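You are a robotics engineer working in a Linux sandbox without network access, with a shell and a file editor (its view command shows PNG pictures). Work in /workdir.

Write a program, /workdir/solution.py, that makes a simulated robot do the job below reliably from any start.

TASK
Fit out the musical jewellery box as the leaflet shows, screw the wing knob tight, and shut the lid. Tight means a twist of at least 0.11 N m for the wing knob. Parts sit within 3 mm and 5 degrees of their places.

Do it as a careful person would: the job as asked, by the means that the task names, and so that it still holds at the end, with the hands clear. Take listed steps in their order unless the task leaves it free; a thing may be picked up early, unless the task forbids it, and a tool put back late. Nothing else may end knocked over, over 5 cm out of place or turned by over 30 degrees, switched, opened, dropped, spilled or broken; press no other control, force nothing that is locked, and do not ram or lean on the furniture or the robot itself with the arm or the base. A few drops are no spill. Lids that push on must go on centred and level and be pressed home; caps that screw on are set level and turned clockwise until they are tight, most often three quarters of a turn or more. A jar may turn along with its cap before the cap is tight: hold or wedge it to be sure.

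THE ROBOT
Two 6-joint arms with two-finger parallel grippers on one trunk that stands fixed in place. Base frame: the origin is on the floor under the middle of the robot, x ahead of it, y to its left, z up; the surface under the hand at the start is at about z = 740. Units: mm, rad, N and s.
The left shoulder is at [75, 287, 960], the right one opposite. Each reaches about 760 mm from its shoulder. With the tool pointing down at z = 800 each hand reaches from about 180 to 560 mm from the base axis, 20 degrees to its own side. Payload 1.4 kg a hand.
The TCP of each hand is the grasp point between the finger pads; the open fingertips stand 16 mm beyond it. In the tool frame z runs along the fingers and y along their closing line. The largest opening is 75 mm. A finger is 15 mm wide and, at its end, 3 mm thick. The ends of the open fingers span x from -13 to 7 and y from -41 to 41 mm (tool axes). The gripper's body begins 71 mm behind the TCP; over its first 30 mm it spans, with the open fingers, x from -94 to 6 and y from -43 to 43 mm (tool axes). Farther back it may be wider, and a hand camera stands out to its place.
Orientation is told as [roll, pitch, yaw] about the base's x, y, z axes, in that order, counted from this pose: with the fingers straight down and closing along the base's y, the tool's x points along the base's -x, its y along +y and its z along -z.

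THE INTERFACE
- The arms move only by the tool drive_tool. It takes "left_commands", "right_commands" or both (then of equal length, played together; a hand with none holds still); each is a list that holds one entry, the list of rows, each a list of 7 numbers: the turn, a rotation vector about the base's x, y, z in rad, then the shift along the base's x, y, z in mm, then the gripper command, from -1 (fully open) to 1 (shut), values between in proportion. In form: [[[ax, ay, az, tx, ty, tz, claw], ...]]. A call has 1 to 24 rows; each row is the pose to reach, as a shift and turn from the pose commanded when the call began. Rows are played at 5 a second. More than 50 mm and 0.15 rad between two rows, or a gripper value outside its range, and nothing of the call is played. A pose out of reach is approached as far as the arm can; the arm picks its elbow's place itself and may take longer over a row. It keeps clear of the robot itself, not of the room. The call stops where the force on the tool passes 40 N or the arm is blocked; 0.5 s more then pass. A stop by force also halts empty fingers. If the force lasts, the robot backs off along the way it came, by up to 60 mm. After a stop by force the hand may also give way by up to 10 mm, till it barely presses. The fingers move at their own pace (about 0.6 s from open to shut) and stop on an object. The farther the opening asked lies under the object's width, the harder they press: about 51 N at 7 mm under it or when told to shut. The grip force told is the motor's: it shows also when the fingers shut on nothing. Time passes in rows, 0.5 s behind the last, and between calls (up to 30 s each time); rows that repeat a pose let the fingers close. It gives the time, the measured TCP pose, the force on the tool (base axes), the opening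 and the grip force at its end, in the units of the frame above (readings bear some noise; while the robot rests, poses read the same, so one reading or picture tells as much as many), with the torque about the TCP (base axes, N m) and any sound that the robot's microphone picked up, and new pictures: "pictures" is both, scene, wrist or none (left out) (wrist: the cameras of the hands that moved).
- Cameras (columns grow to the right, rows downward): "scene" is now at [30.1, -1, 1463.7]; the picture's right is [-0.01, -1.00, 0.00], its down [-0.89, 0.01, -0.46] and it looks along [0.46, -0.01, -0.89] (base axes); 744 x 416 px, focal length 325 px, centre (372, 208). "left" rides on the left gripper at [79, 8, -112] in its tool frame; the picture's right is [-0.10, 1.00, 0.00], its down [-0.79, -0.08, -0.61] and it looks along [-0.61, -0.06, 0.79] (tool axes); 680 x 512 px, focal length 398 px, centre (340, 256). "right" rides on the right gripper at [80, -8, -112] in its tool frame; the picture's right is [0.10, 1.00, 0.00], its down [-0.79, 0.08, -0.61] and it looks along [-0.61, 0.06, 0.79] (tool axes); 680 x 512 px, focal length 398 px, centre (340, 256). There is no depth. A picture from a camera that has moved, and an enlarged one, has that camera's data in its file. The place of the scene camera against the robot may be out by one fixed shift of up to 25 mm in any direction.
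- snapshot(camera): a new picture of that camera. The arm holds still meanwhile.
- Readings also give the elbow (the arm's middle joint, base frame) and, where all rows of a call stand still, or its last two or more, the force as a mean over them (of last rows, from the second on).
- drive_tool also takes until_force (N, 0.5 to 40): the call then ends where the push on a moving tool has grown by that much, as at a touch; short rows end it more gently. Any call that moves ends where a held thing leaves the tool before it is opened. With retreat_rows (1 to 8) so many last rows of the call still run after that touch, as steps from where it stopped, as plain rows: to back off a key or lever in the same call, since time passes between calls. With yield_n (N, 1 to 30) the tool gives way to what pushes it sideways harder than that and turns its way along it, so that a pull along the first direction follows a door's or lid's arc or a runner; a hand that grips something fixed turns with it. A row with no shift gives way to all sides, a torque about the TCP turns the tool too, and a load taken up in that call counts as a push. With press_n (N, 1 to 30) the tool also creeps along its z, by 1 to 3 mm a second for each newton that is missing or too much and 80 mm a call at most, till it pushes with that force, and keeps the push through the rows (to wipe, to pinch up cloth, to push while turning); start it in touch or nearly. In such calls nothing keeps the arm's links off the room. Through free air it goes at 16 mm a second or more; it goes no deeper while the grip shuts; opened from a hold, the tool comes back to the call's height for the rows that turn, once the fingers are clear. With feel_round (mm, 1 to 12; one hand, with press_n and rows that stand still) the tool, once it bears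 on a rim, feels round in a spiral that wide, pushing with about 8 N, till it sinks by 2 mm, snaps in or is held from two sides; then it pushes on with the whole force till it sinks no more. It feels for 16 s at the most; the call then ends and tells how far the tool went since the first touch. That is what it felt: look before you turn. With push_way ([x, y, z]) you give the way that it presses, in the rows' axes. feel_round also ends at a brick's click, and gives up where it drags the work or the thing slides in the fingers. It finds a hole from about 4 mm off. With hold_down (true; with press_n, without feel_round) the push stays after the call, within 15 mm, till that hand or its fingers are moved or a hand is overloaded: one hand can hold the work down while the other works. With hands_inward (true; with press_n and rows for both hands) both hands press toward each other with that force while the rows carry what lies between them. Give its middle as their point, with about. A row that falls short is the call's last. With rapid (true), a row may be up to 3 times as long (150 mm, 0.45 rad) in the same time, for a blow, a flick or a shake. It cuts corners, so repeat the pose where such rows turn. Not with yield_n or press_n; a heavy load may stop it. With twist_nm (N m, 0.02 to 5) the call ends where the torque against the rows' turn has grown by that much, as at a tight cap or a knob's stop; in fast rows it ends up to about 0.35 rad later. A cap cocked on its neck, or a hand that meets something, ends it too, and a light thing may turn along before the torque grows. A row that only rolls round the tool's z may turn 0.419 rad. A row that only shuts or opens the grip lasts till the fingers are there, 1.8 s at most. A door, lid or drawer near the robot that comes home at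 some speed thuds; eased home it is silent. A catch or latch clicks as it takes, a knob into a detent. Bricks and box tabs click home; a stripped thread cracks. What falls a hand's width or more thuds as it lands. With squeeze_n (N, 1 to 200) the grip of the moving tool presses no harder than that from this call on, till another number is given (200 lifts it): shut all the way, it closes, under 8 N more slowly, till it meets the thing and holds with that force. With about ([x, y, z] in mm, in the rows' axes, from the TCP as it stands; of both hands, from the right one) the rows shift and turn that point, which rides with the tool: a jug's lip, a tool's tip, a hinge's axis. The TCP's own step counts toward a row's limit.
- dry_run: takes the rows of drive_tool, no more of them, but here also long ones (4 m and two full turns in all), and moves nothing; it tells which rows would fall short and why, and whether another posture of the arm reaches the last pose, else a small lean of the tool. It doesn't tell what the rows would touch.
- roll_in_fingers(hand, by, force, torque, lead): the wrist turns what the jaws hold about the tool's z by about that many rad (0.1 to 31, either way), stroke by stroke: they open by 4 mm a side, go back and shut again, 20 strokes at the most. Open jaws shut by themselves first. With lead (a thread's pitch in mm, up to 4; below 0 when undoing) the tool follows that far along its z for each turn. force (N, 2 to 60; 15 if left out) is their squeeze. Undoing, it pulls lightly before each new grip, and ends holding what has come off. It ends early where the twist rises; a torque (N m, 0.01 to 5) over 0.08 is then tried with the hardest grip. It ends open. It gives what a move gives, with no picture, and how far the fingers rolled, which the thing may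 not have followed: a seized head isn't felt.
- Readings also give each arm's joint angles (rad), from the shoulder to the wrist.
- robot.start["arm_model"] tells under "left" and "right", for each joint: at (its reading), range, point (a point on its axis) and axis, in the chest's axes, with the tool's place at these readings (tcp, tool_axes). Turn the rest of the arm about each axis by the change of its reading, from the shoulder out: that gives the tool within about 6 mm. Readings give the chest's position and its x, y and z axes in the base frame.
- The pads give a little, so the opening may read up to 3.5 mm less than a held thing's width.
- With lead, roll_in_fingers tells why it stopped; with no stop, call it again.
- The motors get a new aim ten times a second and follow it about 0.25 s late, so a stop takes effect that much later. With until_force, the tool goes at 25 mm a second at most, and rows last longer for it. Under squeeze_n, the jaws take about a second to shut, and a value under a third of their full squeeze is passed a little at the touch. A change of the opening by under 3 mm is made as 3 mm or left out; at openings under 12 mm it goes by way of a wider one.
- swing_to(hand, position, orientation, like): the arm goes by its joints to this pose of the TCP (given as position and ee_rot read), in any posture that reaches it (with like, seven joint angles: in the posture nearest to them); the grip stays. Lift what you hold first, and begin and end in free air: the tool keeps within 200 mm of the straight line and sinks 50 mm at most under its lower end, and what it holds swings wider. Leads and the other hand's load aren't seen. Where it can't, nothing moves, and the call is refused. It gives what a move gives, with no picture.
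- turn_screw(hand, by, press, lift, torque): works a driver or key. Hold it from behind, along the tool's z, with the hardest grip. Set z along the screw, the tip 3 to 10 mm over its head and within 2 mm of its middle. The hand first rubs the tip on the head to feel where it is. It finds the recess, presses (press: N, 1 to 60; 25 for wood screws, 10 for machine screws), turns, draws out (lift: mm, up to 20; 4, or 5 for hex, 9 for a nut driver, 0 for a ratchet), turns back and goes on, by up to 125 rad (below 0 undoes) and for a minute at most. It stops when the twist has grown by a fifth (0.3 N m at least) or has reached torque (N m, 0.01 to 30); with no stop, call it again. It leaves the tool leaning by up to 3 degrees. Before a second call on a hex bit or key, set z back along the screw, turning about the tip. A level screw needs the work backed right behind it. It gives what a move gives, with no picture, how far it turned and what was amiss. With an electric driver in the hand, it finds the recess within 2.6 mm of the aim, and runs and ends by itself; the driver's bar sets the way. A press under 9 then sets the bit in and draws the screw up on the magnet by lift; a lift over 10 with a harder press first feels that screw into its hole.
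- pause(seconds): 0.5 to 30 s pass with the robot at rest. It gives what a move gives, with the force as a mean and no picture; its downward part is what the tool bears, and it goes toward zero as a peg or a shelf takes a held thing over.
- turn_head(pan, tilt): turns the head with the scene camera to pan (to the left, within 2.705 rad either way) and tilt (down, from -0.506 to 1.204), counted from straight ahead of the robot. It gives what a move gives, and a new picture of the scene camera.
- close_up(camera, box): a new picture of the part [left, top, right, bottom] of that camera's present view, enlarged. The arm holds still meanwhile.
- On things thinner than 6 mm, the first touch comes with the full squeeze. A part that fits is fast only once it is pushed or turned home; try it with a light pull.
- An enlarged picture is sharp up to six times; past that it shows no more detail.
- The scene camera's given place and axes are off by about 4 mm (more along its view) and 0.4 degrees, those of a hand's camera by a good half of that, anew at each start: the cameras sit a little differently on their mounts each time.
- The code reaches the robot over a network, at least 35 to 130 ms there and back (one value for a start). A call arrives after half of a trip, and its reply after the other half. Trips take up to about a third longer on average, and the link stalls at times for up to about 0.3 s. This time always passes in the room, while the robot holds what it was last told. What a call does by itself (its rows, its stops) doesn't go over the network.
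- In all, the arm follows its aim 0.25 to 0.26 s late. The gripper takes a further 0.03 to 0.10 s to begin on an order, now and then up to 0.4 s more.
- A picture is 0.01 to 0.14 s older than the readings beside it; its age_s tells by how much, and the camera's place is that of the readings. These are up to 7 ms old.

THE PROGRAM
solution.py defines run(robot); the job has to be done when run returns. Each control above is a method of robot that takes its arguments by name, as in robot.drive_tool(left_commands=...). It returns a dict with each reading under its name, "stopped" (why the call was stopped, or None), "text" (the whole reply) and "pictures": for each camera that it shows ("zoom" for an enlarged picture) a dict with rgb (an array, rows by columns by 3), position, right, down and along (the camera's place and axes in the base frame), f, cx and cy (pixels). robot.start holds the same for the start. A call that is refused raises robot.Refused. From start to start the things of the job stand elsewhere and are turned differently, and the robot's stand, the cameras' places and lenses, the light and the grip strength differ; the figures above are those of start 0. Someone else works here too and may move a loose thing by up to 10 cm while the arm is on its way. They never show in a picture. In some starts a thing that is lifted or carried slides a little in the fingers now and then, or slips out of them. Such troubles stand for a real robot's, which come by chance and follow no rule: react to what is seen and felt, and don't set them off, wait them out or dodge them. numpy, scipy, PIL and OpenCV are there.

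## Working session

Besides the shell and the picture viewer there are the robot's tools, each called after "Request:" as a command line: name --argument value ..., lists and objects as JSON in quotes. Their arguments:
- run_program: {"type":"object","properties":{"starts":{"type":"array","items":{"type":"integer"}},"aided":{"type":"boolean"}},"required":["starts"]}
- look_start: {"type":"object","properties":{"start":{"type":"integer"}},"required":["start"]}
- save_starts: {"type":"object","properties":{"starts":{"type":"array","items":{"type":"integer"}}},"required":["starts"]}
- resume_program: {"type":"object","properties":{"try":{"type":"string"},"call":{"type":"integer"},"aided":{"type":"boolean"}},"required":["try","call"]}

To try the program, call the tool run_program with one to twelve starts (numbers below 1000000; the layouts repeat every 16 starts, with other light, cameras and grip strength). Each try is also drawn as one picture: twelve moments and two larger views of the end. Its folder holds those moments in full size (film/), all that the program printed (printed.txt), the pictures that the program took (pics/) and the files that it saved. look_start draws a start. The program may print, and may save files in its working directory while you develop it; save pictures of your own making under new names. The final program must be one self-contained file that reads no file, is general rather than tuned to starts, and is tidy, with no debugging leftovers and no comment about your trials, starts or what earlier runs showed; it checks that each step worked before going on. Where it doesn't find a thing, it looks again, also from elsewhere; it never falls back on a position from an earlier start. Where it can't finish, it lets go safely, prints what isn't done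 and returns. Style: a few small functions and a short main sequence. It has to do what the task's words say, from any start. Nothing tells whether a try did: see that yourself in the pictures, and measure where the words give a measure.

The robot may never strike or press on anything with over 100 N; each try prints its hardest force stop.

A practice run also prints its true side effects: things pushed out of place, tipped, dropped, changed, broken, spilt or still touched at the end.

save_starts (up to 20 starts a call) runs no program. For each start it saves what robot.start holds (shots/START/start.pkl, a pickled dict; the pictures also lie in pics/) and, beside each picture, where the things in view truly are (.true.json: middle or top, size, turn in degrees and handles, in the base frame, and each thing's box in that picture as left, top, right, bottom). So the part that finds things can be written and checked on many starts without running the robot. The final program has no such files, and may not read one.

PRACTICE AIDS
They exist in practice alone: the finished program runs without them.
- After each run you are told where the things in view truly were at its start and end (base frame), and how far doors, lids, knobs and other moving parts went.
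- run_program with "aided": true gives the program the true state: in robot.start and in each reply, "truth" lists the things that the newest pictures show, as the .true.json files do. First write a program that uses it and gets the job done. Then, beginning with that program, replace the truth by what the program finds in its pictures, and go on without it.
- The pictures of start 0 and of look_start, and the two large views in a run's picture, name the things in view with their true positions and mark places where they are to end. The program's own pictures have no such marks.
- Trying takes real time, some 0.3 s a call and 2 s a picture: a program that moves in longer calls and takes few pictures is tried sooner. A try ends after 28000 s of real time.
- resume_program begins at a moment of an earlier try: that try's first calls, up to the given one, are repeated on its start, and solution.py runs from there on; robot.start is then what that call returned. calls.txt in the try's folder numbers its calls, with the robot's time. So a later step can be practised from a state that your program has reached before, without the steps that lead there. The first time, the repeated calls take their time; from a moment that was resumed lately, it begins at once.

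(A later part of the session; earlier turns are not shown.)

```bash
cd /workdir; cat src/f_hand.py src/g_find.py
```

```text
class Trouble(Exception):
    """A step went wrong, and things may no longer be where they were."""


class Link:
    """The robot, with its latest readings."""

    def __init__(self, robot):
        self.robot, self.state = robot, robot.start

    def call(self, name, **arguments):
        try:
            reply = getattr(self.robot, name)(**arguments)
        except self.robot.Refused as refusal:
            raise Trouble(f'{name} was refused: {refusal}')
        if 'left_position' in reply:
            self.state = reply
        return reply


class Hand:
    """One arm with its camera.

    The joints stick and give, so they are aimed past their goals. The tool lies off its readings; what
    the camera shows of that is kept as an offset of the wrist's joints and a shift."""

    def __init__(self, link, side):
        self.link, self.side = link, side
        self.aim, self.in_step, self.claw, self.learnt = self.read, True, -1.0, False
        self.offset, self.shift, self.jolt = np.zeros(6), np.zeros(3), np.array([JOLT, JOLT])
        self.mount = inv(self.read) @ View(link.state['pictures'][side]).pose
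        self.load = self.held = self.form = None  # the thing in the fingers, its pose in the tool frame and its shape
        self.width = 0.0

    def reading(self, name):
        return self.link.state[f'{self.side}_{name}']

    @property
    def read(self):
        T = move(*self.reading('position'))
        T[:3, :3] = Rotation.from_euler('xyz', self.reading('ee_rot')).as_matrix()
        return T @ DOWN

    @property
    def q(self):
        return joints(self.side, self.read)

    @property
    def gap(self):
        return self.reading('finger_gap')

    @property
    def pose(self):
        return self.place(self.q)

    def place(self, q):
        return move(*self.shift) @ forward(self.side, q + self.offset)

    def solve(self, T):
        return joints(self.side, move(*-self.shift) @ T) - self.offset

    def correct(self, T):
        """Takes note that the tool truly is at T."""
        q = self.q
        self.offset[3:] = np.array(wrist_angles(self.side, SIDE[self.side] * q[0], T)) - q[3:] - (q[1] + q[2], 0, 0)
        self.shift += T[:3, 3] - self.pose[:3, 3]

    def resync(self):
        """After a move that was cut short, agrees with the robot again on the commanded pose; needs free air."""
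        if not self.in_step:
            self.aim = self.read
            self.link.call('swing_to', hand=self.side, position=self.reading('position'), orientation=self.reading('ee_rot'))
            self.in_step = True

    def drive(self, poses, **options):
        """One call that takes the tool through these commanded poses."""
        rows = [[*np.roll(between(self.aim, T), 3).tolist(), self.claw] for T in poses]
        reply = self.link.call('drive_tool', **{f'{self.side}_commands': [rows]}, **options)
        fault = reply['stopped'] or next((reply[key] for key in reply if 'out of reach' in key), None)
        self.aim, self.in_step = (self.read, False) if fault else (poses[-1], self.in_step)
        if fault and (self.load or 'left the tool' not in str(fault)):
            raise Trouble(f'a move was cut short: {fault}')

    def play(self, aims):
        """Takes the arm through these aims for its joints."""
        poses = [forward(self.side, np.clip(q, LOW + 0.005, HIGH - 0.005)) for q in aims]
        while poses:
            rows = [self.aim]
            while poses and len(rows) < 25:
                d = between(rows[-1], poses[0])
                n = int(max(norm(d[:3]) / 48, norm(d[3:]) / 0.145)) + 1
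                rows.append(nudge(rows[-1], d / n) if n > 1 else poses.pop(0))
            self.drive(rows[1:])

    def follow(self, path, press=0.0):
        """Follows a path of joint angles, aiming ahead by what friction holds back, and to press down with so many N."""
        path = np.array(path)
        if (path < LOW - 0.04).any() or (path > HIGH + 0.04).any():
            raise Trouble(f'the {self.side} hand does not reach there')
        ahead = path[np.minimum(np.arange(len(path)) + 2, len(path) - 1)] - np.vstack([self.q, path[:-1]])
        aims = path + 0.85 * SLACK * np.clip(ahead / 0.002, -1, 1) + [strain(self.side, q, (0, 0, -press)) for q in path]
        self.play([*aims, aims[-1]])

    def glide(self, T, step=10.0, press=0.0):
        """Goes to T along a straight line, at most step mm a row."""
        start = self.pose
        d = between(start, T)
        n = int(max(norm(d[:3]) / step, norm(d[3:]) / (0.005 * step))) + 1
        self.follow([self.solve(nudge(start, d * (k + 1) / n)) for k in range(n)], press)

    def tap(self, error, point):
        """Moves a point of the tool by a few mm with one jerk, too short for a sticking joint to slip far."""
        q, weights = self.q, np.array([1, 1, 0.7, 45, 45, 80])
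        effects = levers(self.side, q, point) * weights
        wanted = np.linalg.solve(effects @ effects.T + np.diag([10, 10, 90, 10, 10, 10]) ** 2, effects @ (error * weights))
        wanted *= min(1, 0.014 / (abs(wanted).max() + 1e-9))
        way = np.sign(wanted) * (abs(wanted) * np.linalg.norm(effects, axis=1) > 0.25)
        side = (way < 0).astype(int), np.arange(6)
        self.play([q + way * (self.jolt[side] + abs(wanted) / YIELD), q])
        self.jolt[side] += 0.55 * way * (q + wanted - self.q) / np.maximum(YIELD, 0.3)
        self.jolt = np.clip(self.jolt, JOLT - 0.016, JOLT + 0.018)

    def settle(self, T, within, point=move(z=TIP)):
        """Taps the tool toward T till that point of it is about so many mm from its place."""
        for _ in range(10):
            error = between(self.pose @ point, T @ point)
            if norm(error * (1, 1, 0.4, 15, 15, 60)) < within:
                break
            self.tap(error, point)

    def sink(self, T, point):
        """Taps the tool down toward T till it is there or caught; gives the height that is left."""
        heights, jolt = [], self.jolt.copy()
        while True:
            error = between(self.pose @ point, T @ point)
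            heights.append(-error[2])
            if heights[-1] < 1.3 or len(heights) > 3 and heights[-4] - heights[-1] < 1:
                self.jolt = jolt
                return heights[-1]
            error[2] = -np.clip(heights[-1], 2, 3.5)
            self.tap(error, point)

    def grip(self, gap, squeeze=200):
        """Sets the fingers and waits till they have come to rest."""
        self.claw = float(np.clip(1 - gap / 37.5, -1, 1))
        for _ in range(7):
            before = self.gap
            self.drive([self.aim], squeeze_n=squeeze)
            if abs(self.gap - gap) < 1.5 or abs(self.gap - before) < 0.4 and self.reading('finger_force') > 0.3 * min(squeeze, 20):
                break

    def slacken(self):
        """Takes the strain off the joints."""
        self.play([self.q])

    def look(self):
        """A view from the camera, posed in the tool frame, with the fingers masked."""
        view = View(self.link.call('snapshot', camera=self.side)['pictures'][self.side])
        view.pose = self.mount
        view.mask = ~ndimage.maximum_filter(view.silhouette(Shape(fingers(self.gap + 3.5) + [RAIL], 50), np.eye(4)), 9)
        return view

    def seize(self, thing, hold):
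        self.slacken()
        self.grip(0, thing.kind.squeeze)
        note('seize', self.gap, hold.width)
        shape, soft = thing.kind.shape, thing.kind.squeeze == SOFT
        if not hold.width * (0.6 if soft else 0.92) - 2.5 < self.gap < hold.width + 4:
            thing.pose = None
            raise Trouble(f'the fingers missed the {thing.kind.name}')
        squash = np.eye(3) - soft * (1 - self.gap / hold.width) * np.diag(hold.grasp[:3, 1].round() ** 2)
        self.load, self.held, self.width = thing, inv(hold.grasp), hold.width
        self.form = Shape([solid @ squash for solid in shape.solids], shape.step, shape.crease)

    def check_load(self, view, variants=((0,) * 6,)):
        """Sees how the load sits in the fingers."""
        T, support = locate(view, self.form, self.held, (2.5, 0.5, 1.5, 0.012, 0.04, 0.02), 6, variants)
        note('held', support, between(self.held, T))
        if support < 0.25:
            raise Trouble(f'the {self.load.kind.name} has slipped')
        self.held = T

    def calibrate(self, views):
        """Finds how the camera sits on its mount from views of the open fingers."""
        shape, spread = Shape(fingers(75, FINGER[:3]), 1.5, 170), (3, 3, 3, 0.01, 0.01, 0.01)
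        for view in views:
            view.pose, view.mask = self.mount, np.ones_like(view.mask)
            view.blockers = [(Shape([block(-70, 20, -70, 70, -60, -46)], 50), np.eye(4), 0)]
        guesses = [np.eye(4)] + [T for view in views for T in slide_onto(view, shape, np.eye(4), 6, grain=0.6, keep=2)]
        fits = [refine(views, shape, T, spread, (8, 6, 4, 3, 2, 2), np.eye(4)) for T in guesses]
        self.mount = inv(max(fits, key=lambda fit: fit[1])[0]) @ self.mount


# ---------------------------------------------------------------- finding things on the table

AREA = (130, 870, -700, 500)  # the part of the table that is searched: least and greatest x and y
SCALE = 1.25  # pixels to the mm in a plan


def plan_of(views, rise=0.0):
    """Joins views from one spot into a picture that looks straight down; unseen pixels are masked."""
    x0, x1, y0, y1 = AREA
    eye, size = views[0].eye + (0, 0, rise), (int((y1 - y0) * SCALE), int((x1 - x0) * SCALE))
    picture = dict(rgb=np.zeros((*size[::-1], 3), np.uint8), f=SCALE * (eye[2] - TABLE), position=eye,
                   cx=SCALE * (y1 - eye[1]), cy=SCALE * (x1 - eye[0]),
                   right=(0, -1, 0), down=(-1, 0, 0), along=(0, 0, -1))
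    ground = View(picture).on_level(np.mgrid[:size[0], :size[1]].T, TABLE)
    seen = np.zeros(len(ground), bool)
    for view in views:
        uv = view.project(ground - (0, 0, rise)).astype(np.float32)
        new = view.shows(ground - (0, 0, rise), 0) & ~seen
        warped = cv2.remap(view.rgb, uv.reshape(*size[::-1], 2), None, cv2.INTER_CUBIC)
        picture['rgb'].reshape(-1, 3)[new] = warped.reshape(-1, 3)[new]
        seen |= new
    plan = View(picture)
    plan.mask = seen.reshape(size[::-1])
    return plan


def hues(plan):
    """Masks of the pixels that have each colour of the kit, judged against the grey of the table around them."""
    light = plan.tone.mean(-1)
    slope = np.hypot(*np.gradient(cv2.GaussianBlur(light, (0, 0), 0.7)))
    detail = slope > max(0.02, 4.5 * np.median(slope[plan.mask]))
    plain = plan.mask & ~ndimage.maximum_filter(detail, 9) & (np.ptp(plan.tone, axis=2) < 0.3) & (light > 4.2)
    usual = np.median(plan.tone[plain], axis=0)
    plain &= abs(light - usual.mean()) < 0.35
    weight = cv2.blur(plain.astype(np.float32), (251, 251))[..., None] + 0.05
    d = plan.tone - usual - cv2.blur((plan.tone - usual) * plain[..., None], (251, 251)) / weight
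    light, red, yellow = d.mean(-1), d[..., 0] - d[..., 1], d[..., 1] - d[..., 2]
    found = dict(burgundy=(red > 0.45) & (yellow < 0.1), walnut=(red > 0.25) & (light < -0.25) & (yellow < 0.7),
                 cream=(light > 0.1) & (red < 0.13) & (yellow > 0.04) & (yellow < 0.3),
                 black=(light < -0.6) & (abs(red) < 0.2) & (abs(yellow) < 0.3),
                 brass=(yellow > np.clip(2 * red, 0.28, 0.65)) | ((light > 0.35) & (red > 0.06) & (yellow > 0.14)),
                 wood=(abs(light) < 0.6) & (red > 0.1) & (red < 0.35) & (yellow > 0.18) & (yellow < 0.6),
                 bare=plain, steel=detail & ndimage.minimum_filter((abs(red) < 0.12) & (abs(yellow) < 0.15), 9))
    return {name: mask & plan.mask for name, mask in found.items()}


def seeds(mask, width, share, count):
    """The middles of the patches, about that many mm wide, that hold at least that share of the mask."""
    size = int(width * SCALE / 3)
    dense = cv2.resize(mask.astype(np.float32), None, fx=1 / 3, fy=1 / 3, interpolation=cv2.INTER_AREA)
    dense = cv2.GaussianBlur(dense, (0, 0), size / 3)
    peaks = np.argwhere((dense == ndimage.maximum_filter(dense, size)) & (dense > 0.6 * share))
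    return [3 * p[::-1] + 1 for p in sorted(peaks, key=lambda p: -dense[tuple(p)])[:count]]


def sightings(plan, colour, kind, shape, rests, doubt=2.0):
    """The poses in which the plan shows this shape, best first, each with its merit; doubt is that of the height."""
    found = []
    for rest in rests:
        corners = apply(rest, shape.corners)
        middle = (corners.min(0) + corners.max(0)) / 2
        lying = move(*-middle[:2]) @ rest
        centred = Shape([apply(lying, s) for s in shape.solids], max(1.0, shape.radius / 25), shape.crease)
        grain = max(0.9, centred.radius / 28)
        turns = np.arange(0, 180 if kind.twofold and rest[2, 2] > 0.9 else 360, 2.2 * grain / centred.radius / DEG) * DEG
        reaches = (round(2.5 * grain + 2), round(1.5 * grain + 2), round(grain + 2), 3, 2)
        for pixel in seeds(colour, kind.patch, kind.share, int(3 + 300 / kind.patch)):
            x, y, _ = plan.on_level(pixel, TABLE + middle[2])[0]
            fits = [refine([plan], centred, T, (8, 8, doubt, 0.01, 0.01, 0.1), reaches)[:2]
                    for T in slide_onto(plan, centred, flat(x, y, 0), 0.6 * max(centred.radius, kind.patch), turns,
                                        grain, 5)]
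            for T, support in sorted(fits, key=lambda fit: -fit[1])[:1]:
                shown = len(outline(plan, centred, T)[0]) / len(centred.edges(apply(inv(T), plan.eye)))
                inside = plan.silhouette(centred, T) & plan.mask
                if shown > 0.35 and colour[inside].mean() > kind.share:
                    found.append((support * shown ** 0.2, flat(*T[:2, 3], heading(T), T[2, 3]) @ lying))
    return sorted(found, key=lambda item: -item[0])


def leaflet_behind(plan, box):
    """The pose of the leaflet's foot, which stands across the table beyond the box."""
    foot, x = Shape([LEAFLET.corners * (1, 0.3, 0.3)], step=5), apply(box, OPEN_BOX.corners)[:, 0].max()
    guesses = slide_onto(plan, foot, flat(x + 50, box[1, 3], 0), 150, np.arange(-105, -74, 2.5) * DEG, 4, 20)
    fits = [refine([plan], foot, T, (8, 8, 1, 0.003, 0.003, 0.1))[:2] for T in guesses if T[0, 3] > x - 10]
    return max(fits, key=lambda fit: fit[1], default=[flat(x + 20, box[1, 3], -np.pi / 2)])[0]


def scene_views(link):
    """Enlarged views from the head that tile the table."""
    whole = View(link.call('turn_head', pan=0, tilt=1.0)['pictures']['scene'])
    uv = whole.project(np.array([(x, y, TABLE) for x in (AREA[0] + 40, AREA[1]) for y in AREA[2:]]))
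    low, high = np.maximum(uv.min(0), 0), np.minimum(uv.max(0), whole.size)
    counts = np.ceil((high - low) / (whole.size * whole.f / 1200 - 2)).astype(int)
    cell = ((high - low) / counts / whole.size).max() * whole.size + 2
    corners = product(*(np.linspace(a, b, n) for a, b, n in zip(low, high - cell, counts)))
    return [View(link.call('close_up', camera='scene', box=[*corner, *(corner + cell)])['pictures']['zoom'])
            for corner in corners]


def head_view(link, points):
    """An enlarged view from the head that takes in these points."""
    whole = View(link.call('turn_head', pan=0, tilt=1.0)['pictures']['scene'])
    uv = whole.project(points)
    cell = min(1, ((np.ptp(uv, axis=0) + 40) / whole.size).max()) * whole.size
    corner = np.clip((uv.min(0) + uv.max(0) - cell) / 2, 0, whole.size - cell)
    return View(link.call('close_up', camera='scene', box=[*corner, *(corner + cell)])['pictures']['zoom'])


def scene_plan(views, rise):
    """The plan of the table from the head's views, raised by that much, without the robot's dark stand."""
    plan = plan_of(views, rise)
    dark = (plan.tone[:, int(150 * SCALE):int(850 * SCALE)].mean(-1) < 4.3).mean(1) > 0.8
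    dark[:int((AREA[1] - 270) * SCALE)] = False
    if dark.any():
        plan.mask[dark.argmax() - 3:, :int((AREA[3] + 510) * SCALE)] = False
    return plan


def ways_to_lie(shape):
    """The poses of a shape on each face of its convex hull that it can come to rest on."""
    hull, rests = ConvexHull(shape.corners), []
    faces, numbers = np.unique(hull.equations.round(3), axis=0, return_inverse=True)
    a, b, c = shape.corners[hull.simplices].swapaxes(0, 1)
    areas = np.bincount(numbers, np.linalg.norm(np.cross(b - a, c - a), axis=1))
    for face in faces[areas > 0.3 * areas.max()]:
        rests.append(move(z=-face[3]))
        rests[-1][:3, :3] = Rotation.align_vectors([0, 0, -1], face[:3])[0].as_matrix()
    return rests


def borne(T, things):
    """Whether the cover at T is as high as it has to be there: on the pegs of the rest, or else on the table."""
    return all((abs(apply(inv(rest.pose), T[:3, 3])[:2]) < (65, 30)).all() == (T[2, 3] > TABLE + 9)
               for rest in things if rest.kind is PARTS_REST and rest.pose is not None)


def find(plan, things):
    """Gives a pose to each thing without one that the plan shows; holders come before what lies on them."""
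    colours, taken = hues(plan), np.zeros(plan.mask.shape, bool)
    for thing in sorted(things, key=lambda thing: thing.pose is None):
        kind = thing.kind
        if thing.pose is None and thing.holder and thing.holder.pose is not None:
            thing.pose = thing.holder.pose @ thing.slot
        if thing.pose is None and kind is LEAFLET_KIND and things[0].pose is not None:
            thing.pose = leaflet_behind(plan, things[0].pose)
        if thing.pose is None and not thing.holder and kind.colour:
            shape = laden(thing, things)
            rests = [*kind.rests, *(ways_to_lie(shape) if thing.fallen else [])]
            thing.pose = next((T for merit, T in sightings(plan, colours[kind.colour] & ~taken, kind, shape, rests)
                               if merit > kind.merit and (kind is not PLATE or borne(T, things))), None)
        if thing.pose is not None and kind is not PARTS_REST:
            taken |= ndimage.maximum_filter(plan.silhouette(kind.shape, thing.pose), 5 if kind.colour == 'wood' else 11)
    return colours['bare'] | taken


def known_ground(plan, known, things):
    """Points of the table, among the things on it, with nothing unknown around them."""
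    room = ndimage.distance_transform_edt(ndimage.binary_closing(known, iterations=8)) / SCALE
    points = np.array(list(product(range(260, 520, 20), range(-460, 420, 20))), float)
    hull = ConvexHull(np.vstack([apply(thing.pose, thing.kind.shape.corners)[:, :2] for thing in things])).equations
    col, row = plan.project(np.c_[points, np.full(len(points), TABLE)]).astype(int).T
    return points[(room[row, col] > 45) & ((points @ hull[:, :2].T + hull[:, 2]).max(1) < -15)]
```

```bash
cd /workdir; cat src/h_plan.py src/i_bench.py; cat dev/link.py
```

```text
# ---------------------------------------------------------------- planning

LIFT = 70.0  # how high things are raised to be carried


def tilt(T):
    """The angle between the tool and straight down."""
    return np.arccos(np.clip(-T[2, 2], -1, 1))


def bearing(hand, T):
    """The direction in which T lies from the hand's shoulder."""
    return np.arctan2(T[1, 3] + 300 * SIDE[hand.side], T[0, 3] - 60)


def clearance(T, gap, obstacles):
    """About how near the gripper at T comes to the obstacles, up to 12 mm; none if it meets the table."""
    hand = gripper(round(gap))
    least = 12 if apply(T, hand.corners)[:, 2].min() > TABLE + 0.5 else 0
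    for shape, pose in obstacles:
        M = inv(pose) @ T
        if np.hypot(*apply(M, hand.corners)[:, :2].T).min() < shape.radius + 70:
            least = min(least, shape.distance(apply(M, hand.points)), hand.distance(apply(inv(M), shape.points)))
    return least


def effort(hand, T, heights=(0, LIFT)):
    """How awkward it is for the hand to work at these heights over T; infinite where it can't."""
    room = min(leeway(hand.solve(raised(T, height))) for height in heights)
    return (0.1 / room) ** 2 + (tilt(T) / 0.6) ** 2 if room > 0.05 else np.inf


def apart(hand, T, other, M):
    """Whether the two arms keep clear of each other with their tools at these poses."""
    chains = [np.array([*(frame[:3, 3] for frame in links(h.side, h.solve(pose))[:3]), apply(pose, (-44, 0, -120))])
              for h, pose in ((hand, T), (other, M))]
    a, b = (np.linspace(chain[:-1], chain[1:], 6).reshape(-1, 3) for chain in chains)
    return np.linalg.norm(a[:, None] - b, axis=2).min() > 125 and clearance(T, 30, [(gripper(75), M)]) > 8


def route(hand, T, obstacles):
    """A path of joint angles to T that keeps up and, by bowing in, clear of the obstacles."""
    corners = gripper(round(hand.gap)).corners
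    if hand.load:
        corners = np.vstack([corners, apply(hand.held, hand.load.kind.shape.corners)])
    start, goal = hand.q, hand.solve(T)
    floor = min(TABLE + LIFT + 10, *(apply(M, corners)[:, 2].min() for M in (hand.pose, T)))
    n = int(max(np.abs(goal - start) / (0.075, 0.07, 0.07, 0.1, 0.1, 0.11))) + 3
    shares = [0.6 * t + 0.4 * t * t * (3 - 2 * t) for t in np.arange(1, n + 1) / n]
    for inward, upward in ((0, 0), (0, 40), (50, 0), (-50, 40), (110, 20), (-100, 90), (170, 60)):
        path = []
        for share in shares:
            q, bow = start + (goal - start) * share, np.sin(np.pi * share)
            M = hand.place(q)
            M = move(*apply(turn('z', SIDE[hand.side] * q[0]), (-inward * bow, 0, upward * bow))) @ M
            path.append(np.clip(hand.solve(raised(M, max(0, floor - apply(M, corners)[:, 2].min()))), LOW, HIGH))
        if all(clearance(hand.place(q), hand.gap, obstacles) > min(10, 40 * (1 - share), 40 * share) - 1
               for q, share in zip(path, shares)):
            return path
    raise Trouble(f'there is no free way for the {hand.side} hand')


class Bench:
    """The robot at the table, with what it knows of the things there."""

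    def __init__(self, robot):
        self.link, self.things = Link(robot), kit()
        self.hands = [Hand(self.link, side) for side in SIDE]
        self.box, self.ground = self.things[0], np.zeros((0, 2))
        self.rise = None  # how much higher the head is than it is told to be
        self.home = None  # where the box stood, once it has been drawn away from there

    def other(self, hand):
        return self.hands[hand is self.hands[0]]

    def holding(self, thing):
        return next((hand for hand in self.hands if hand.load is thing), None)

    def contents(self):
        return [thing for thing in self.things if thing.holder is self.box]

    def standing(self, *without):
        """The things that stand somewhere known, but for these."""
        return [thing for thing in self.things if thing.pose is not None and thing not in without and not self.holding(thing)]

    def obstacles(self, hand, *without):
        return [(STAND, move(*hand.shift))] + [(thing.kind.shape, thing.pose) for thing in self.standing(*without)]

    def spots(self, thing, count):
        """Some points of the table, well apart, where there is room for the thing."""
        others, chosen = self.standing(thing), []
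        taken = np.vstack([apply(t.pose, t.kind.shape.points[::3])[:, :2] for t in others])
        free = [p for p in self.ground if np.linalg.norm(taken - p, axis=1).min() > thing.kind.shape.radius + 14
                and not any((abs(apply(inv(self.box.pose), (*p, TABLE))[:2] - (0, y)) < (112, 67)).all() for y in (0, 135))]
        for p in sorted(free, key=lambda p: norm((p[0] - 340, (abs(p[1]) - 170) / 2))):
            if len(chosen) < count and all(norm(p - q) > 90 for q in chosen):
                chosen.append(p)
        return chosen

    def place(self, thing, pose):
        """Takes note of where a thing is, and with it what is in it."""
        thing.pose = pose
        for part in self.things:
            if part.holder is thing:
                part.pose = None if pose is None else pose @ part.slot

    def go(self, hand, T):
        other = self.other(hand)
        hand.resync()
        hand.follow(route(hand, T, self.obstacles(hand) + [(gripper(round(other.gap)), other.pose)]))

    def park(self, *hands):
        for hand in hands:
            s = SIDE[hand.side]
            T = flat(180, -520 * s, -0.9 * s, 980) @ turn('y', -0.45) @ DOWN
            if norm(between(hand.pose, T)[:3]) > 50:
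                self.go(hand, T)

    def reach(self, hand, T):
        """Brings the hand over T, with the other one out of its way."""
        self.park(self.other(hand))
        self.go(hand, raised(T, LIFT))

    def survey(self):
        """Finds the things anew from the head, and then the hands' errors."""
        self.park(*self.hands)
        views = scene_views(self.link)
        if self.rise is None:
            plan = scene_plan(views, 0)
            boxes = sightings(plan, hues(plan)['walnut'], JEWEL_BOX, OPEN_BOX, JEWEL_BOX.rests, 20)
            if not boxes:
                raise Trouble('the box is not to be seen')
            self.rise = TABLE - boxes[0][1][2, 3]
        for thing in self.things:
            thing.pose = thing.pose if thing.kind is LEAFLET_KIND else None
        plan = scene_plan(views, self.rise)
        known = find(plan, [thing for thing in self.things if not self.holding(thing)])
        note('survey', [t.kind.name for t in self.things if t.pose is None])
        if self.box.pose is None:
            raise Trouble('the box is not to be seen')
        self.ground = known_ground(plan, known, self.standing())
        for hand in self.hands:
            if not hand.load:
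                self.learn(hand)

    def learn(self, hand):
        """Finds, over the box, how the camera sits and how far the hand lies off its readings."""
        box = self.box.pose
        self.park(self.other(hand))
        hand.grip(75)
        self.go(hand, flat(*box[:2, 3], bearing(hand, box), 900) @ move(-70) @ turn('y', -0.2) @ DOWN)
        if not hand.learnt:
            hand.calibrate([View(self.link.robot.start['pictures'][hand.side]), hand.look()])
        view = hand.look()
        view.pose = hand.pose @ hand.mount
        T, support = locate(view, laden(self.box, self.things), box, (20, 20, 20, 0.06, 0.06, 0.06), 40,
                            [(0, 0, z, 0, 0, yaw) for z in (-12, 12) for yaw in (-0.07, 0, 0.07)])
        note('learn', hand.side, support, between(box, T))
        if support < 0.5:
            self.place(self.box, None)
            raise Trouble('the box is not where it was')
        hand.correct(box @ inv(T) @ hand.pose)
        hand.learnt = True

    def search(self, kind):
        """Looks round the table with the hands' cameras till a thing of this kind is found."""
        for (x, yaw), hand in product(((250, 1), (250, -1), (430, 1), (430, -1), (450, 0)), self.hands):
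            s = SIDE[hand.side]
            if not hand.load and not self.loose(kind):
                self.reach(hand, flat(x, -(300 - 40 * yaw) * s, 1.3 * yaw * s, TABLE + 100) @ DOWN)
                view = hand.look()
                view.pose = hand.pose @ hand.mount
                find(plan_of([view]), [thing for thing in self.things if thing.pose is not None or thing.kind is kind])
                note('search', hand.side, [t.pose[:3, 3].round() for t in self.loose(kind)])

    def loose(self, kind):
        """The things of this kind that are known to stand or be held outside the box."""
        return [thing for thing in self.things
                if thing.kind is kind and thing.holder is not self.box and (thing.pose is not None or self.holding(thing))]

    def fetchable(self, kind):
        """The handiest loose thing of this kind; where none is known, looks for one."""
        if self.box.pose is None or not self.loose(kind):
            self.survey()
            self.search(kind)
        if not self.loose(kind):
            raise Trouble(f'no {kind.name} is to be seen')
        return min(self.loose(kind), key=lambda thing: 0 if self.holding(thing) else norm((thing.pose - self.box.pose)[:2, 3]))

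    def sight(self, hand, thing, reach):
        """Looks at a thing that stands level; mends its place, the hand's height and tilt, and the pose of the load."""
        view = hand.look()
        near = [t for t in self.standing() if t.kind.colour and norm((t.pose - thing.pose)[:2, 3]) < 130]
        if hand.load:
            view.blockers = [(t.kind.shape, inv(hand.pose) @ t.pose, -1) for t in near]
            hand.check_load(view)
            view.blockers = [(hand.form, hand.pose @ hand.held, 2)]
        view.pose = hand.pose @ hand.mount
        view.blockers += [(t.kind.shape, t.pose, 1.5) for t in near
                          if t is not thing and not (t.holder is thing and t.kind in (LONG, SHORT))]
        T, support = thing.pose, 0
        for doubt in (reach, reach + 15):
            if support < 0.55:
                spread = np.array([0, 0, 0.5, 0.003, 0.003, 0]) + doubt * np.array([1, 1, 0.15, 0.0005, 0.0005, 0.005])
                T, support = max((T, support), locate(view, laden(thing, self.things), thing.pose, spread, doubt),
                                 key=lambda fit: fit[1])
        note('sight', thing.kind.name, support, between(thing.pose, T))
        if support < 0.35:
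            self.place(thing, None)
            raise Trouble(f'the {thing.kind.name} is not where it was')
        self.place(thing, nudge(thing.pose, between(thing.pose, T) * (1, 1, 0, 0, 0, 1)))
        hand.correct(thing.pose @ inv(T) @ hand.pose)
        return view

    def inspect(self, hand, part, reach=4):
        """The pose in the box in which the hand's camera sees a part, and how well that is borne out."""
        view = self.sight(hand, self.box, 6)
        view.pose = hand.pose @ hand.mount
        view.blockers = [(BOX, self.box.pose, -1)] + [(t.kind.shape, t.pose, 0.5) for t in self.standing(part)
                                                      if t.holder is self.box]
        T, support = locate(view, part.kind.shape, part.pose, (2, 2, 3, 0.03, 0.03, 0.05), reach,
                            [(0, 0, z, 0, 0, 0) for z in (0, 8)])
        note('inspect', part.kind.name, support, between(part.pose, T))
        return inv(self.box.pose) @ T, support


import pickle, time, sys
np.set_printoptions(suppress=True,linewidth=200,precision=2)
LOG=[]; TAG=[None]; NOTES=open('notes.txt','w'); STATE=[None]; TRUTH={}
def dd(d): return np.r_[d[:3],d[3:]/DEG].round(1)
def note(*a):
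    f=lambda x: ' '.join('%.1f'%v for v in dd(x)).join('[]') if isinstance(x,np.ndarray) and x.shape==(6,) else '%.2f'%x if isinstance(x,float) else str(x)
    print('%d %.0fs'%(len(LOG),STATE[0]['time'] if STATE[0] else 0),*map(f,a),file=NOTES,flush=True)
_call=Link.call
def _logged(s,name,**kw):
    try: r=_call(s,name,**kw)
    except Trouble as t: note('REFUSED',t); raise
    STATE[0]=s.state
    if r.get('sound'): note('SOUND',r['sound'])
    if r.get('stopped'): note('STOPPED',r['stopped'])
    LOG.append(dict(name=name,kw=kw,r={k:v for k,v in r.items() if k!='pictures'})); return r
Link.call=_logged
FITS=[]
_locate=locate
def locate(view,shape,T,spread,reach,*a,**k):
    out=_locate(view,shape,T,spread,reach,*a,**k)
    img=view.rgb.copy(); img[~view.mask]=img[~view.mask]//2+60
    _,_,uv,nm=outline(view,shape,out[0])
    if len(uv):
        off,w=match_edges(view,uv,nm,2)
        for p,o,ww in zip(uv,off,w): cv2.circle(img,tuple(np.round(p*16).astype(int).tolist()),14,(0,255,0) if ww>0.2 and abs(o)<1 else (255,0,255),-1,cv2.LINE_AA,4)
    cv2.imwrite('fit%03d_%d.jpg'%(len(LOG),len(FITS)),img[...,::-1])
    FITS.append(dict(n=len(LOG),rgb=cv2.imencode('.png',view.rgb)[1],f=view.f,centre=view.centre,pose=view.pose,mask=np.packbits(view.mask),solids=shape.solids,T=T,spread=spread,reach=reach,out=out,blockers=[(b.solids,M,m) for b,M,m in view.blockers]))
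    return out
def save(): pickle.dump(LOG,open('log.pkl','wb')); pickle.dump(FITS,open('fits.pkl','wb'))
def truth(r,name):
    t=r.get('truth',[]); t=t['things'] if isinstance(t,dict) else t
    return [x for x in t if x['name']==name]

CK={}; BASE=[0]
def checkpoint(b,tag):
    CK[tag]=dict(n=len(LOG)+BASE[0],rise=b.rise,ground=b.ground,things=[dict(pose=t.pose,slot=t.slot,fallen=t.fallen,holder=t.holder and b.things.index(t.holder)) for t in b.things],
        hands=[{**{k:v for k,v in vars(h).items() if k not in('link','load','form')},'load':h.load and b.things.index(h.load),'form':h.form and (h.form.solids,h.form.step,h.form.crease)} for h in b.hands])
    note('CHECKPOINT',tag,CK[tag]['n']); pickle.dump(CK,open('ck.pkl','wb'))
def restore(robot,blob):
    import base64,zlib
    cks=pickle.loads(zlib.decompress(base64.b64decode(blob))); b=Bench.__new__(Bench); b.link=Link(robot); b.things=kit(); b.box=b.things[0]; c=cks
    b.rise,b.ground,BASE[0]=c['rise'],c['ground'],c['n']; b.hands=[]; b.home=None
    for t,d in zip(b.things,c['things']): vars(t).update(d); t.holder=None if d['holder'] is None else b.things[d['holder']]
    for d in c['hands']:
        h=Hand.__new__(Hand); h.jolt=np.array([JOLT,JOLT]); vars(h).update(d); h.link=b.link; h.load=None if d['load'] is None else b.things[d['load']]; h.form=d['form'] and Shape(*d['form']); b.hands.append(h)
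    return b
NM={'box':'jewellery box','rack':'divider rack','rest':'parts rest','movement':'music movement','cover':'movement cover','pillow':'watch pillow'}
def tell(b,thing):
    if 'truth' not in b.link.robot.start: return
    hand=min(b.hands,key=lambda h:abs(h.pose[1,3]))
    r=b.link.call('snapshot',camera=hand.side); bx=truth(r,'jewellery box')
    if thing is None:
        note('TRUTH lid',[t.get('now') for t in truth(r,'jewellery box glass lid')],[(t['centre'],t['yaw']) for t in bx]); return
    for t in truth(r,NM.get(thing.kind.name,thing.kind.name)):
        if bx:
            B=flat(*bx[0]['centre'][:2],bx[0]['yaw']*DEG); p=apply(inv(B),t['centre'])
            if norm(p[:2]-thing.slot[:2,3])<15: note('TRUTH',t['name'],p.round(1),round((t['yaw']-bx[0]['yaw']+45)%90-45),{k:v for k,v in t.items() if k not in('name','size','box','centre','yaw')})
def run(robot,first=0,last=99):
    b=restore(robot,BLOB) if 'BLOB' in globals() else Bench(robot); todo=list(enumerate(steps()))[FIRST if 'BLOB' in globals() else first:last]
    try:
        while todo:
            checkpoint(b,str(todo[0][0])); note('STEP',todo[0][1][0])
            if not attempt(b,todo[0][1][1]): break
            todo.pop(0); save()
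        attempt(b,stand_clear); print('left:',[t[1][0] for t in todo])
    finally: save()
```

```bash
cd /workdir; cat src/j_moves.py src/k_knob.py
```

```text
# ---------------------------------------------------------------- choosing how to move a thing

@dataclass
class Hold:
    """A way for a hand to hold a thing at a place."""
    cost: float
    hand: Hand
    grasp: np.ndarray  # the tool's pose on the thing
    width: float
    place: np.ndarray = None
    gap: float = 0  # how far the fingers can open there
    rise: float = 0  # how far over the place the thing has to be let go
    askew: np.ndarray = None  # the tool's pose on the thing before that turns in between the closing fingers


def grasps(pinches, leans=range(-50, 51, 10), short=0):
    """The poses of the tool for these pinches, each with the width between the pads; a leaning tool may stop short."""
    return [(T @ move(-short * np.sin(lean), 0, -6 * abs(np.sin(lean))) @ turn('y', lean) @ turn('z', flip) @ move(z=-TIP), width)
            for (T, width), lean, flip in product(pinches, np.radians(leans), (0, np.pi))]


def holds(bench, thing, place, choice, spares, margin, drop=0, skew=(0, 0)):
    """The ways to hold the thing at a place, or up to drop over it, with the fingers opened by one of the spares.

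    skew turns the tool about the vertical and raises one finger over the other, by these angles."""
    for hand, (grasp, width) in product(bench.hands, choice):
        T = place @ grasp @ move(z=TIP)
        T = raised(nudge(T, np.r_[0, 0, 0, skew[1] * np.cross(T[:3, 1], (0, 0, 1)) + (0, 0, skew[0])]),
                   (width / 2 + 4) * abs(skew[1])) @ move(z=-TIP)
        cost = effort(hand, T) if tilt(T) < 75 * DEG else np.inf
        itself = [] if hand.load else [(thing.kind.shape, place)]
        if cost < np.inf and clearance(raised(place @ grasp, LIFT), width + 3, [(s, raised(M, LIFT)) for s, M in itself]) > 0.5:
            obstacles = bench.obstacles(hand, thing)
            for rise, spare in product(np.arange(drop + 1), spares):
                gap = min(width + spare, 75)
                if (clearance(raised(T, rise), gap, obstacles) > margin and clearance(T, gap, itself) > 1
                        and clearance(raised(T, LIFT), gap, obstacles[:2]) > 3):
                    yield Hold(cost + (rise / 10) ** 2 + 4 / spare + 4 * norm(skew), hand, grasp, width, place, gap, rise,
                               inv(place) @ T)
                    break


def meeting(giver, taker):
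    """The cost and the pose of a thing in the air that passes from one hold to the other."""
    if clearance(raised(taker.grasp, 2 * TABLE), taker.width + 16,
                 [(gripper(round(giver.width + 10)), raised(giver.grasp, 2 * TABLE))]) < 3.5:
        return np.inf, None
    left, right = (hold.grasp[:3, 2] for hold in sorted((giver, taker), key=lambda hold: hold.hand.side))
    level = np.eye(4)
    level[:3, :3] = Rotation.align_vectors([(0, 0, -1), (0, 1, 0)], [left + right, right - left])[0].as_matrix()
    poses = [flat(340, 0, yaw, TABLE + 160) @ turn('y', pitch) @ turn('x', lean) @ level
             for yaw, pitch, lean in product((0, -0.4, 0.4), (0, -0.4), (0, -0.3, 0.3))]
    costs = [sum(effort(hold.hand, T @ hold.grasp, (0,)) for hold in (giver, taker)) / 8 for T in poses]
    return min(costs), poses[np.argmin(costs)]


def cheapest(picks, puts):
    """The cost of the best way from one of the picks to one of the puts, and that way: pick, meeting and put."""
    best = np.inf, None
    for pick, put in sorted(product(picks, puts), key=lambda pair: pair[0].cost + pair[1].cost):
        cost = pick.cost + put.cost
        if pick.hand is put.hand and pick.grasp is put.grasp and cost < best[0]:
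            best = cost, (pick, None, put)
        elif pick.hand is not put.hand and cost + 8 < best[0] and -0.85 < pick.grasp[:3, 2] @ put.grasp[:3, 2] < 0.3:
            awkward, T = meeting(pick, put)
            best = min(best, (cost + 8 + awkward, (pick, T, put)), key=lambda item: item[0])
    return best


def seatings(bench, thing, seat, choice):
    """The ways to hold a thing at its seat, from which it can be given its twist."""
    kind, puts = thing.kind, []
    for yaw in np.linspace(0, 2 * np.pi, 12 if kind.twist else 1 + kind.twofold, endpoint=False):
        for put in holds(bench, thing, bench.box.pose @ seat @ turn('z', yaw), choice, (7,), 0.5, kind.drop):
            twisted = [put.hand.solve(put.place @ turn('z', -kind.twist * share) @ put.grasp) for share in (0.5, 1)]
            if min(map(leeway, twisted)) > 0.04:
                puts.append(replace(put, cost=3 * put.cost))
    return sorted(puts, key=lambda put: put.cost)


def stopovers(bench, thing, choice, puts, limit):
    """The ways to set a thing down on the table, from where it gets to one of the puts at a cost under limit."""
    easy = [put for hand in bench.hands for put in islice((put for put in puts if put.hand is hand), 4)]
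    for (x, y), yaw in product(bench.spots(thing, 5), np.radians(range(0, 360, 30))):
        onward = cheapest(holds(bench, thing, flat(x, y, yaw), [(put.grasp, put.width) for put in easy], (20,), 3), easy)[0]
        for stop in holds(bench, thing, flat(x, y, yaw), choice if onward < limit else [], (16,), 2):
            yield replace(stop, cost=stop.cost / 2 + onward + 2)


def way_for(bench, thing, seat):
    """The next move that brings the thing to its seat: straight there, or to a handier spot on the table first."""
    kind, hand = thing.kind, bench.holding(thing)
    choice = grasps(kind.pinches)
    if hand:
        picks = [Hold(0, hand, inv(hand.held), hand.width)]
        choice.append((picks[0].grasp, hand.width))
    else:
        picks = list(holds(bench, thing, thing.pose, choice, (20, 13, 8), 3))
    if not picks:
        choice = grasps(kind.pinches, range(-70, 71, 5), 24 * (kind in (CUSHION, EARRING_PAD)))
        picks = [pick for skew in product((0, -0.25, 0.25, -0.5, 0.5), (0, -0.25, 0.25))
                 for pick in holds(bench, thing, thing.pose, choice, (24, 14), 2, skew=skew)]
    puts = seatings(bench, thing, seat, choice)
    if not puts:
        raise Trouble(f'no hand reaches the seat of the {kind.name}')
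    best = cheapest(picks, puts)
    if picks and kind.stands and best[0] > puts[0].cost + 5 + 2 * bool(hand):
        first = choice if kind.twist or thing.fallen else list({id(p.grasp): (p.grasp, p.width) for p in picks}.values())
        best = min(best, cheapest(picks, list(stopovers(bench, thing, first, puts, best[0] - 3))), key=lambda item: item[0])
    note('way', kind.name, best[0], best[1] and [(h.hand.side, h.place is not None and round(tilt(h.place @ h.grasp) / DEG), h.width, h.gap, int(h.rise)) for h in best[1][::2]])
    if best[1] is None:
        raise Trouble(f'no hand can move the {kind.name}')
    return best[1]


# ---------------------------------------------------------------- moving things

SEARCH = [radius * np.array([np.cos(2.4 * k), np.sin(2.4 * k)])
          for k, radius in enumerate((0, 0, 0.9, 0.9, 1.1, 1.2, 1.4, 1.6, 1.8, 2, 2.2))]


def take(bench, thing, hold):
    """Picks a thing up."""
    hand = hold.hand
    hand.grip(hold.gap)
    bench.reach(hand, thing.pose @ hold.askew)
    for height, seen, reach in ((50, thing.holder or thing, 25), (10, thing, 5)):
        hand.glide(raised(thing.pose @ hold.askew, height))
        bench.sight(hand, seen, reach)
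    T = thing.pose @ hold.askew
    hand.glide(T, 5)
    hand.settle(T, 1.2)
    hand.seize(thing, hold)
    thing.holder = None
    hand.glide(raised(hand.pose, 12), 4)
    hand.glide(raised(T, LIFT))
    hand.check_load(hand.look(), [np.zeros(6), between(hand.held, inv(hold.askew))])


def pass_over(bench, pick, meet, put):
    """Passes the load from one hand to the other."""
    giver, taker, thing = pick.hand, put.hand, pick.hand.load
    bench.park(taker)
    bench.go(giver, meet @ inv(giver.held))
    giver.check_load(giver.look())
    pose = giver.pose @ giver.held
    shape = joined((giver.form, move()), (Shape(fingers(giver.gap + 1, FINGER[:3]), 50), inv(giver.held)), step=1.5)
    taker.grip(min(put.width + 16, 75))
    bench.go(taker, pose @ put.grasp @ move(z=-70))
    for back, reach in ((45, 15), (18, 4)):
        taker.glide(pose @ put.grasp @ move(z=-back), 6)
        view = taker.look()
        view.pose = taker.pose @ taker.mount
        T, support = locate(view, shape, pose, reach * np.array([0.6, 0.6, 0.6, 0.002, 0.002, 0.002]), reach)
        note('pass', support, between(pose, T))
        pose = T
        if support < 0.3:
            raise Trouble(f'the {thing.kind.name} is not to be seen in the {giver.side} hand')
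    taker.glide(pose @ put.grasp, 3)
    taker.settle(pose @ put.grasp, 1)
    taker.seize(thing, put)
    giver.load = None
    giver.grip(min(pick.width + 12, 75))
    giver.glide(giver.pose @ move(z=-50), 6)
    bench.park(giver)
    taker.check_load(taker.look())


def let_go(hand, gap):
    """Opens the fingers and draws them up."""
    hand.slacken()
    hand.load = None
    hand.grip(gap)
    hand.glide(raised(hand.pose, 10), 4)
    hand.glide(raised(hand.pose, 40))


def set_down(bench, hold):
    """Sets the load down on the table."""
    hand, thing = hold.hand, hold.hand.load
    bench.reach(hand, hold.place @ inv(hand.held))
    hand.check_load(hand.look())
    T = hold.place @ inv(hand.held)
    hand.glide(raised(T, 10))
    hand.glide(raised(T, -3), 3)
    thing.pose = hold.place
    let_go(hand, hold.gap)


def thread_on(hand, seat):
    """Sets the knob on its stud and turns it as far as the arm allows; turns it back unless it has taken."""
    def aim(angle, aside=0.0):
        return hand.solve(raised(seat, -1) @ turn('z', -angle) @ move(y=aside) @ inv(hand.held))

    left = hand.sink(raised(seat @ inv(hand.held), -3), hand.held)
    angles = list(takewhile(lambda angle: leeway(aim(angle)) > 0.03, np.radians(range(0, 151, 6))))
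    hand.follow([aim(angle) for angle in angles], 3)
    note('thread', left - 3, hand.reading('contact_force'), between(seat, hand.pose @ hand.held))
    ends = []
    for start, end in pairwise((0, 7, -7, 0)):
        hand.follow([aim(angles[-1], aside) for aside in np.linspace(start, end, 6)[1:]], 1)
        ends.append((hand.pose @ hand.held)[:3, 3])
    note('probe', norm(ends[0] - ends[1]), [(e - seat[:3, 3]).round(1) for e in ends])
    if norm(ends[0] - ends[1]) < 7:
        return True
    hand.follow([aim(angle) for angle in angles[::-1]], -1)
    return False


def lower(hand, T, level):
    """Lowers the tool to T; where its load catches on a rim, eases off and tries a little aside."""
    for aside in SEARCH:
        M = move(*aside) @ T
        hand.settle(raised(M, level + 1.5), 0.6, hand.held)
        before = between(raised(T, level + 1.5) @ hand.held, hand.pose @ hand.held)
        level = hand.sink(M, hand.held)
        note('peck', before, level, between(T @ hand.held, hand.pose @ hand.held))
        if level < 2.5:
            return
    raise Trouble(f'the {hand.load.kind.name} does not go in')


def bring_in(bench, hold):
    """Lowers the load into the box and lets it go there."""
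    hand, thing, kind = hold.hand, hold.hand.load, hold.hand.load.kind
    seat = inv(bench.box.pose) @ hold.place

    def tool(height):
        return raised(bench.box.pose @ seat @ inv(hand.held), height)

    bench.reach(hand, tool(0))
    for height, reach in ((max(kind.entry + 24, 42), 15), (kind.entry + 9, 4)):
        hand.glide(tool(height))
        bench.sight(hand, bench.box, reach)
    hand.glide(tool(kind.entry + 4), 3)
    if kind.twist:
        for aside in SEARCH:
            hand.settle(move(*aside) @ tool(kind.entry + 2.5), 0.5, hand.held)
            if thread_on(hand, move(*aside) @ bench.box.pose @ seat):
                break
            hand.glide(tool(kind.entry + 6), 3)
            bench.sight(hand, bench.box, 4)
        else:
            raise Trouble(f'the {kind.name} does not take on its stud')
        seat = flat(*seat[:2, 3], heading(inv(bench.box.pose) @ hand.pose @ hand.held), seat[2, 3])
    else:
        lower(hand, tool(hold.rise), kind.entry + 1 - hold.rise)
        bench.sight(hand, bench.box, 3)
        note('release', between(bench.box.pose @ seat, hand.pose @ hand.held))
    thing.holder, thing.slot, thing.pose = bench.box, seat, bench.box.pose @ seat
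    let_go(hand, hold.gap)


def fit(bench, kind, seat):
    """Brings a thing of this kind to its seat in the box."""
    thing = bench.fetchable(kind)
    for _ in range(9):
        pick, meet, put = way_for(bench, thing, seat)
        if not pick.hand.load:
            take(bench, thing, pick)
        elif meet is not None:
            pass_over(bench, pick, meet, put)
        elif put.place[2, 3] < TABLE + 2:
            set_down(bench, put)
        else:
            bring_in(bench, put)
            bench.inspect(put.hand, thing)
            tell(bench, thing)
            return
    raise Trouble(f'the {kind.name} does not get to its seat')


# ---------------------------------------------------------------- the wing knob

TIGHT = 0.2  # N m of twist beyond that of the free-running knob
PIECES = 8  # the twist is read so often in a half turn


def spanner(knob, hand, lean):
    """The pose of fingertips that stand over the knob, leaning outward, and the gap that its wings need."""
    gap = 14.5 + 8 * np.tan(lean)
    T = flat(*knob[:2, 3], bearing(hand, knob), knob[2, 3] + 18 + (gap / 2 + 3) * np.sin(lean))
    return T @ turn('y', -lean) @ DOWN @ move(z=3 - TIP), gap


def stroke_plan(bench, knob):
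    """The hand, the lean and the first roll for the easiest half turns of the knob."""
    def cost(hand, lean, first):
        poses = [spanner(knob.pose, hand, lean)[0] @ turn('z', first + roll) for roll in np.linspace(0, np.pi, 7)]
        room = min(leeway(hand.solve(raised(T, height))) for T in poses for height in (-5, 30))
        free = room > 0.04 and all(clearance(T, 50, bench.obstacles(hand, knob)) > 2 for T in poses)
        return (0.1 / room) ** 2 + (lean / 0.25) ** 2 + (norm((hand.pose - knob.pose)[:3, 3]) > 150) if free else np.inf

    plan = min(product(bench.hands, np.radians(range(0, 31, 5)), np.radians((-110, -90, -70))), key=lambda plan: cost(*plan))
    if cost(*plan) == np.inf:
        raise Trouble('no hand can turn the wing knob')
    return plan


def stroke(hand, T, start, usual):
    """Rolls the tool from start to half a turn past T; true if the twist rises by enough on the way."""
    for k, end in enumerate(np.linspace(0, np.pi, PIECES + 1)):
        if end > start:
            hand.follow([hand.solve(T @ turn('z', roll)) for roll in np.linspace(start, end, 4)[1:]])
            twist, start = abs(hand.reading('torque') @ hand.read[:3, 2]), end
            if twist > np.median(usual[k] or 0.12) + TIGHT:
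                note('tight', k, twist, usual[k])
                return True
            usual[k].append(twist)
    note('stroke', [round(float(u[-1]), 2) for u in usual if u])
    return False


def tighten(bench):
    """Screws the knob down by half turns, its wings loose between the fingers, till it is tight."""
    knob = next(thing for thing in bench.things if thing.kind is WING_KNOB)
    hand, lean, first = stroke_plan(bench, knob)
    note('strokes', hand.side, lean / DEG, first / DEG)

    def tool():
        return spanner(knob.pose, hand, lean)[0] @ turn('z', first)

    wings = inv(tool()) @ knob.pose
    roll, usual = np.arctan2(wings[1, 0], wings[0, 0]) % np.pi, [[] for _ in range(PIECES + 1)]
    hand.grip(50)
    bench.reach(hand, tool() @ turn('z', roll))
    hand.glide(raised(tool() @ turn('z', roll), 35))
    bench.sight(hand, bench.box, 15)
    hand.glide(raised(tool() @ turn('z', roll), 18))
    bench.inspect(hand, knob)
    for _ in range(22):
        hand.glide(tool() @ turn('z', roll), 4)
        hand.grip(spanner(knob.pose, hand, lean)[1])
        tight = stroke(hand, tool(), roll, usual)
        hand.slacken()
        hand.grip(50)
        if tight:
            break
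        knob.slot = move(z=-0.4 * (knob.slot[2, 3] > 34)) @ knob.slot
        knob.pose, roll = bench.box.pose @ knob.slot, 0
        hand.follow([hand.solve(tool() @ turn('z', back)) for back in np.linspace(np.pi, 0, 23)[1:]])
    knob.pose = flat(*knob.pose[:2, 3], heading(hand.pose), knob.pose[2, 3])
    knob.slot = inv(bench.box.pose) @ knob.pose
    hand.glide(raised(hand.pose, 30))
    if not tight:
        raise Trouble('the wing knob does not get tight')
    bench.inspect(hand, knob)
    tell(bench, knob)
```

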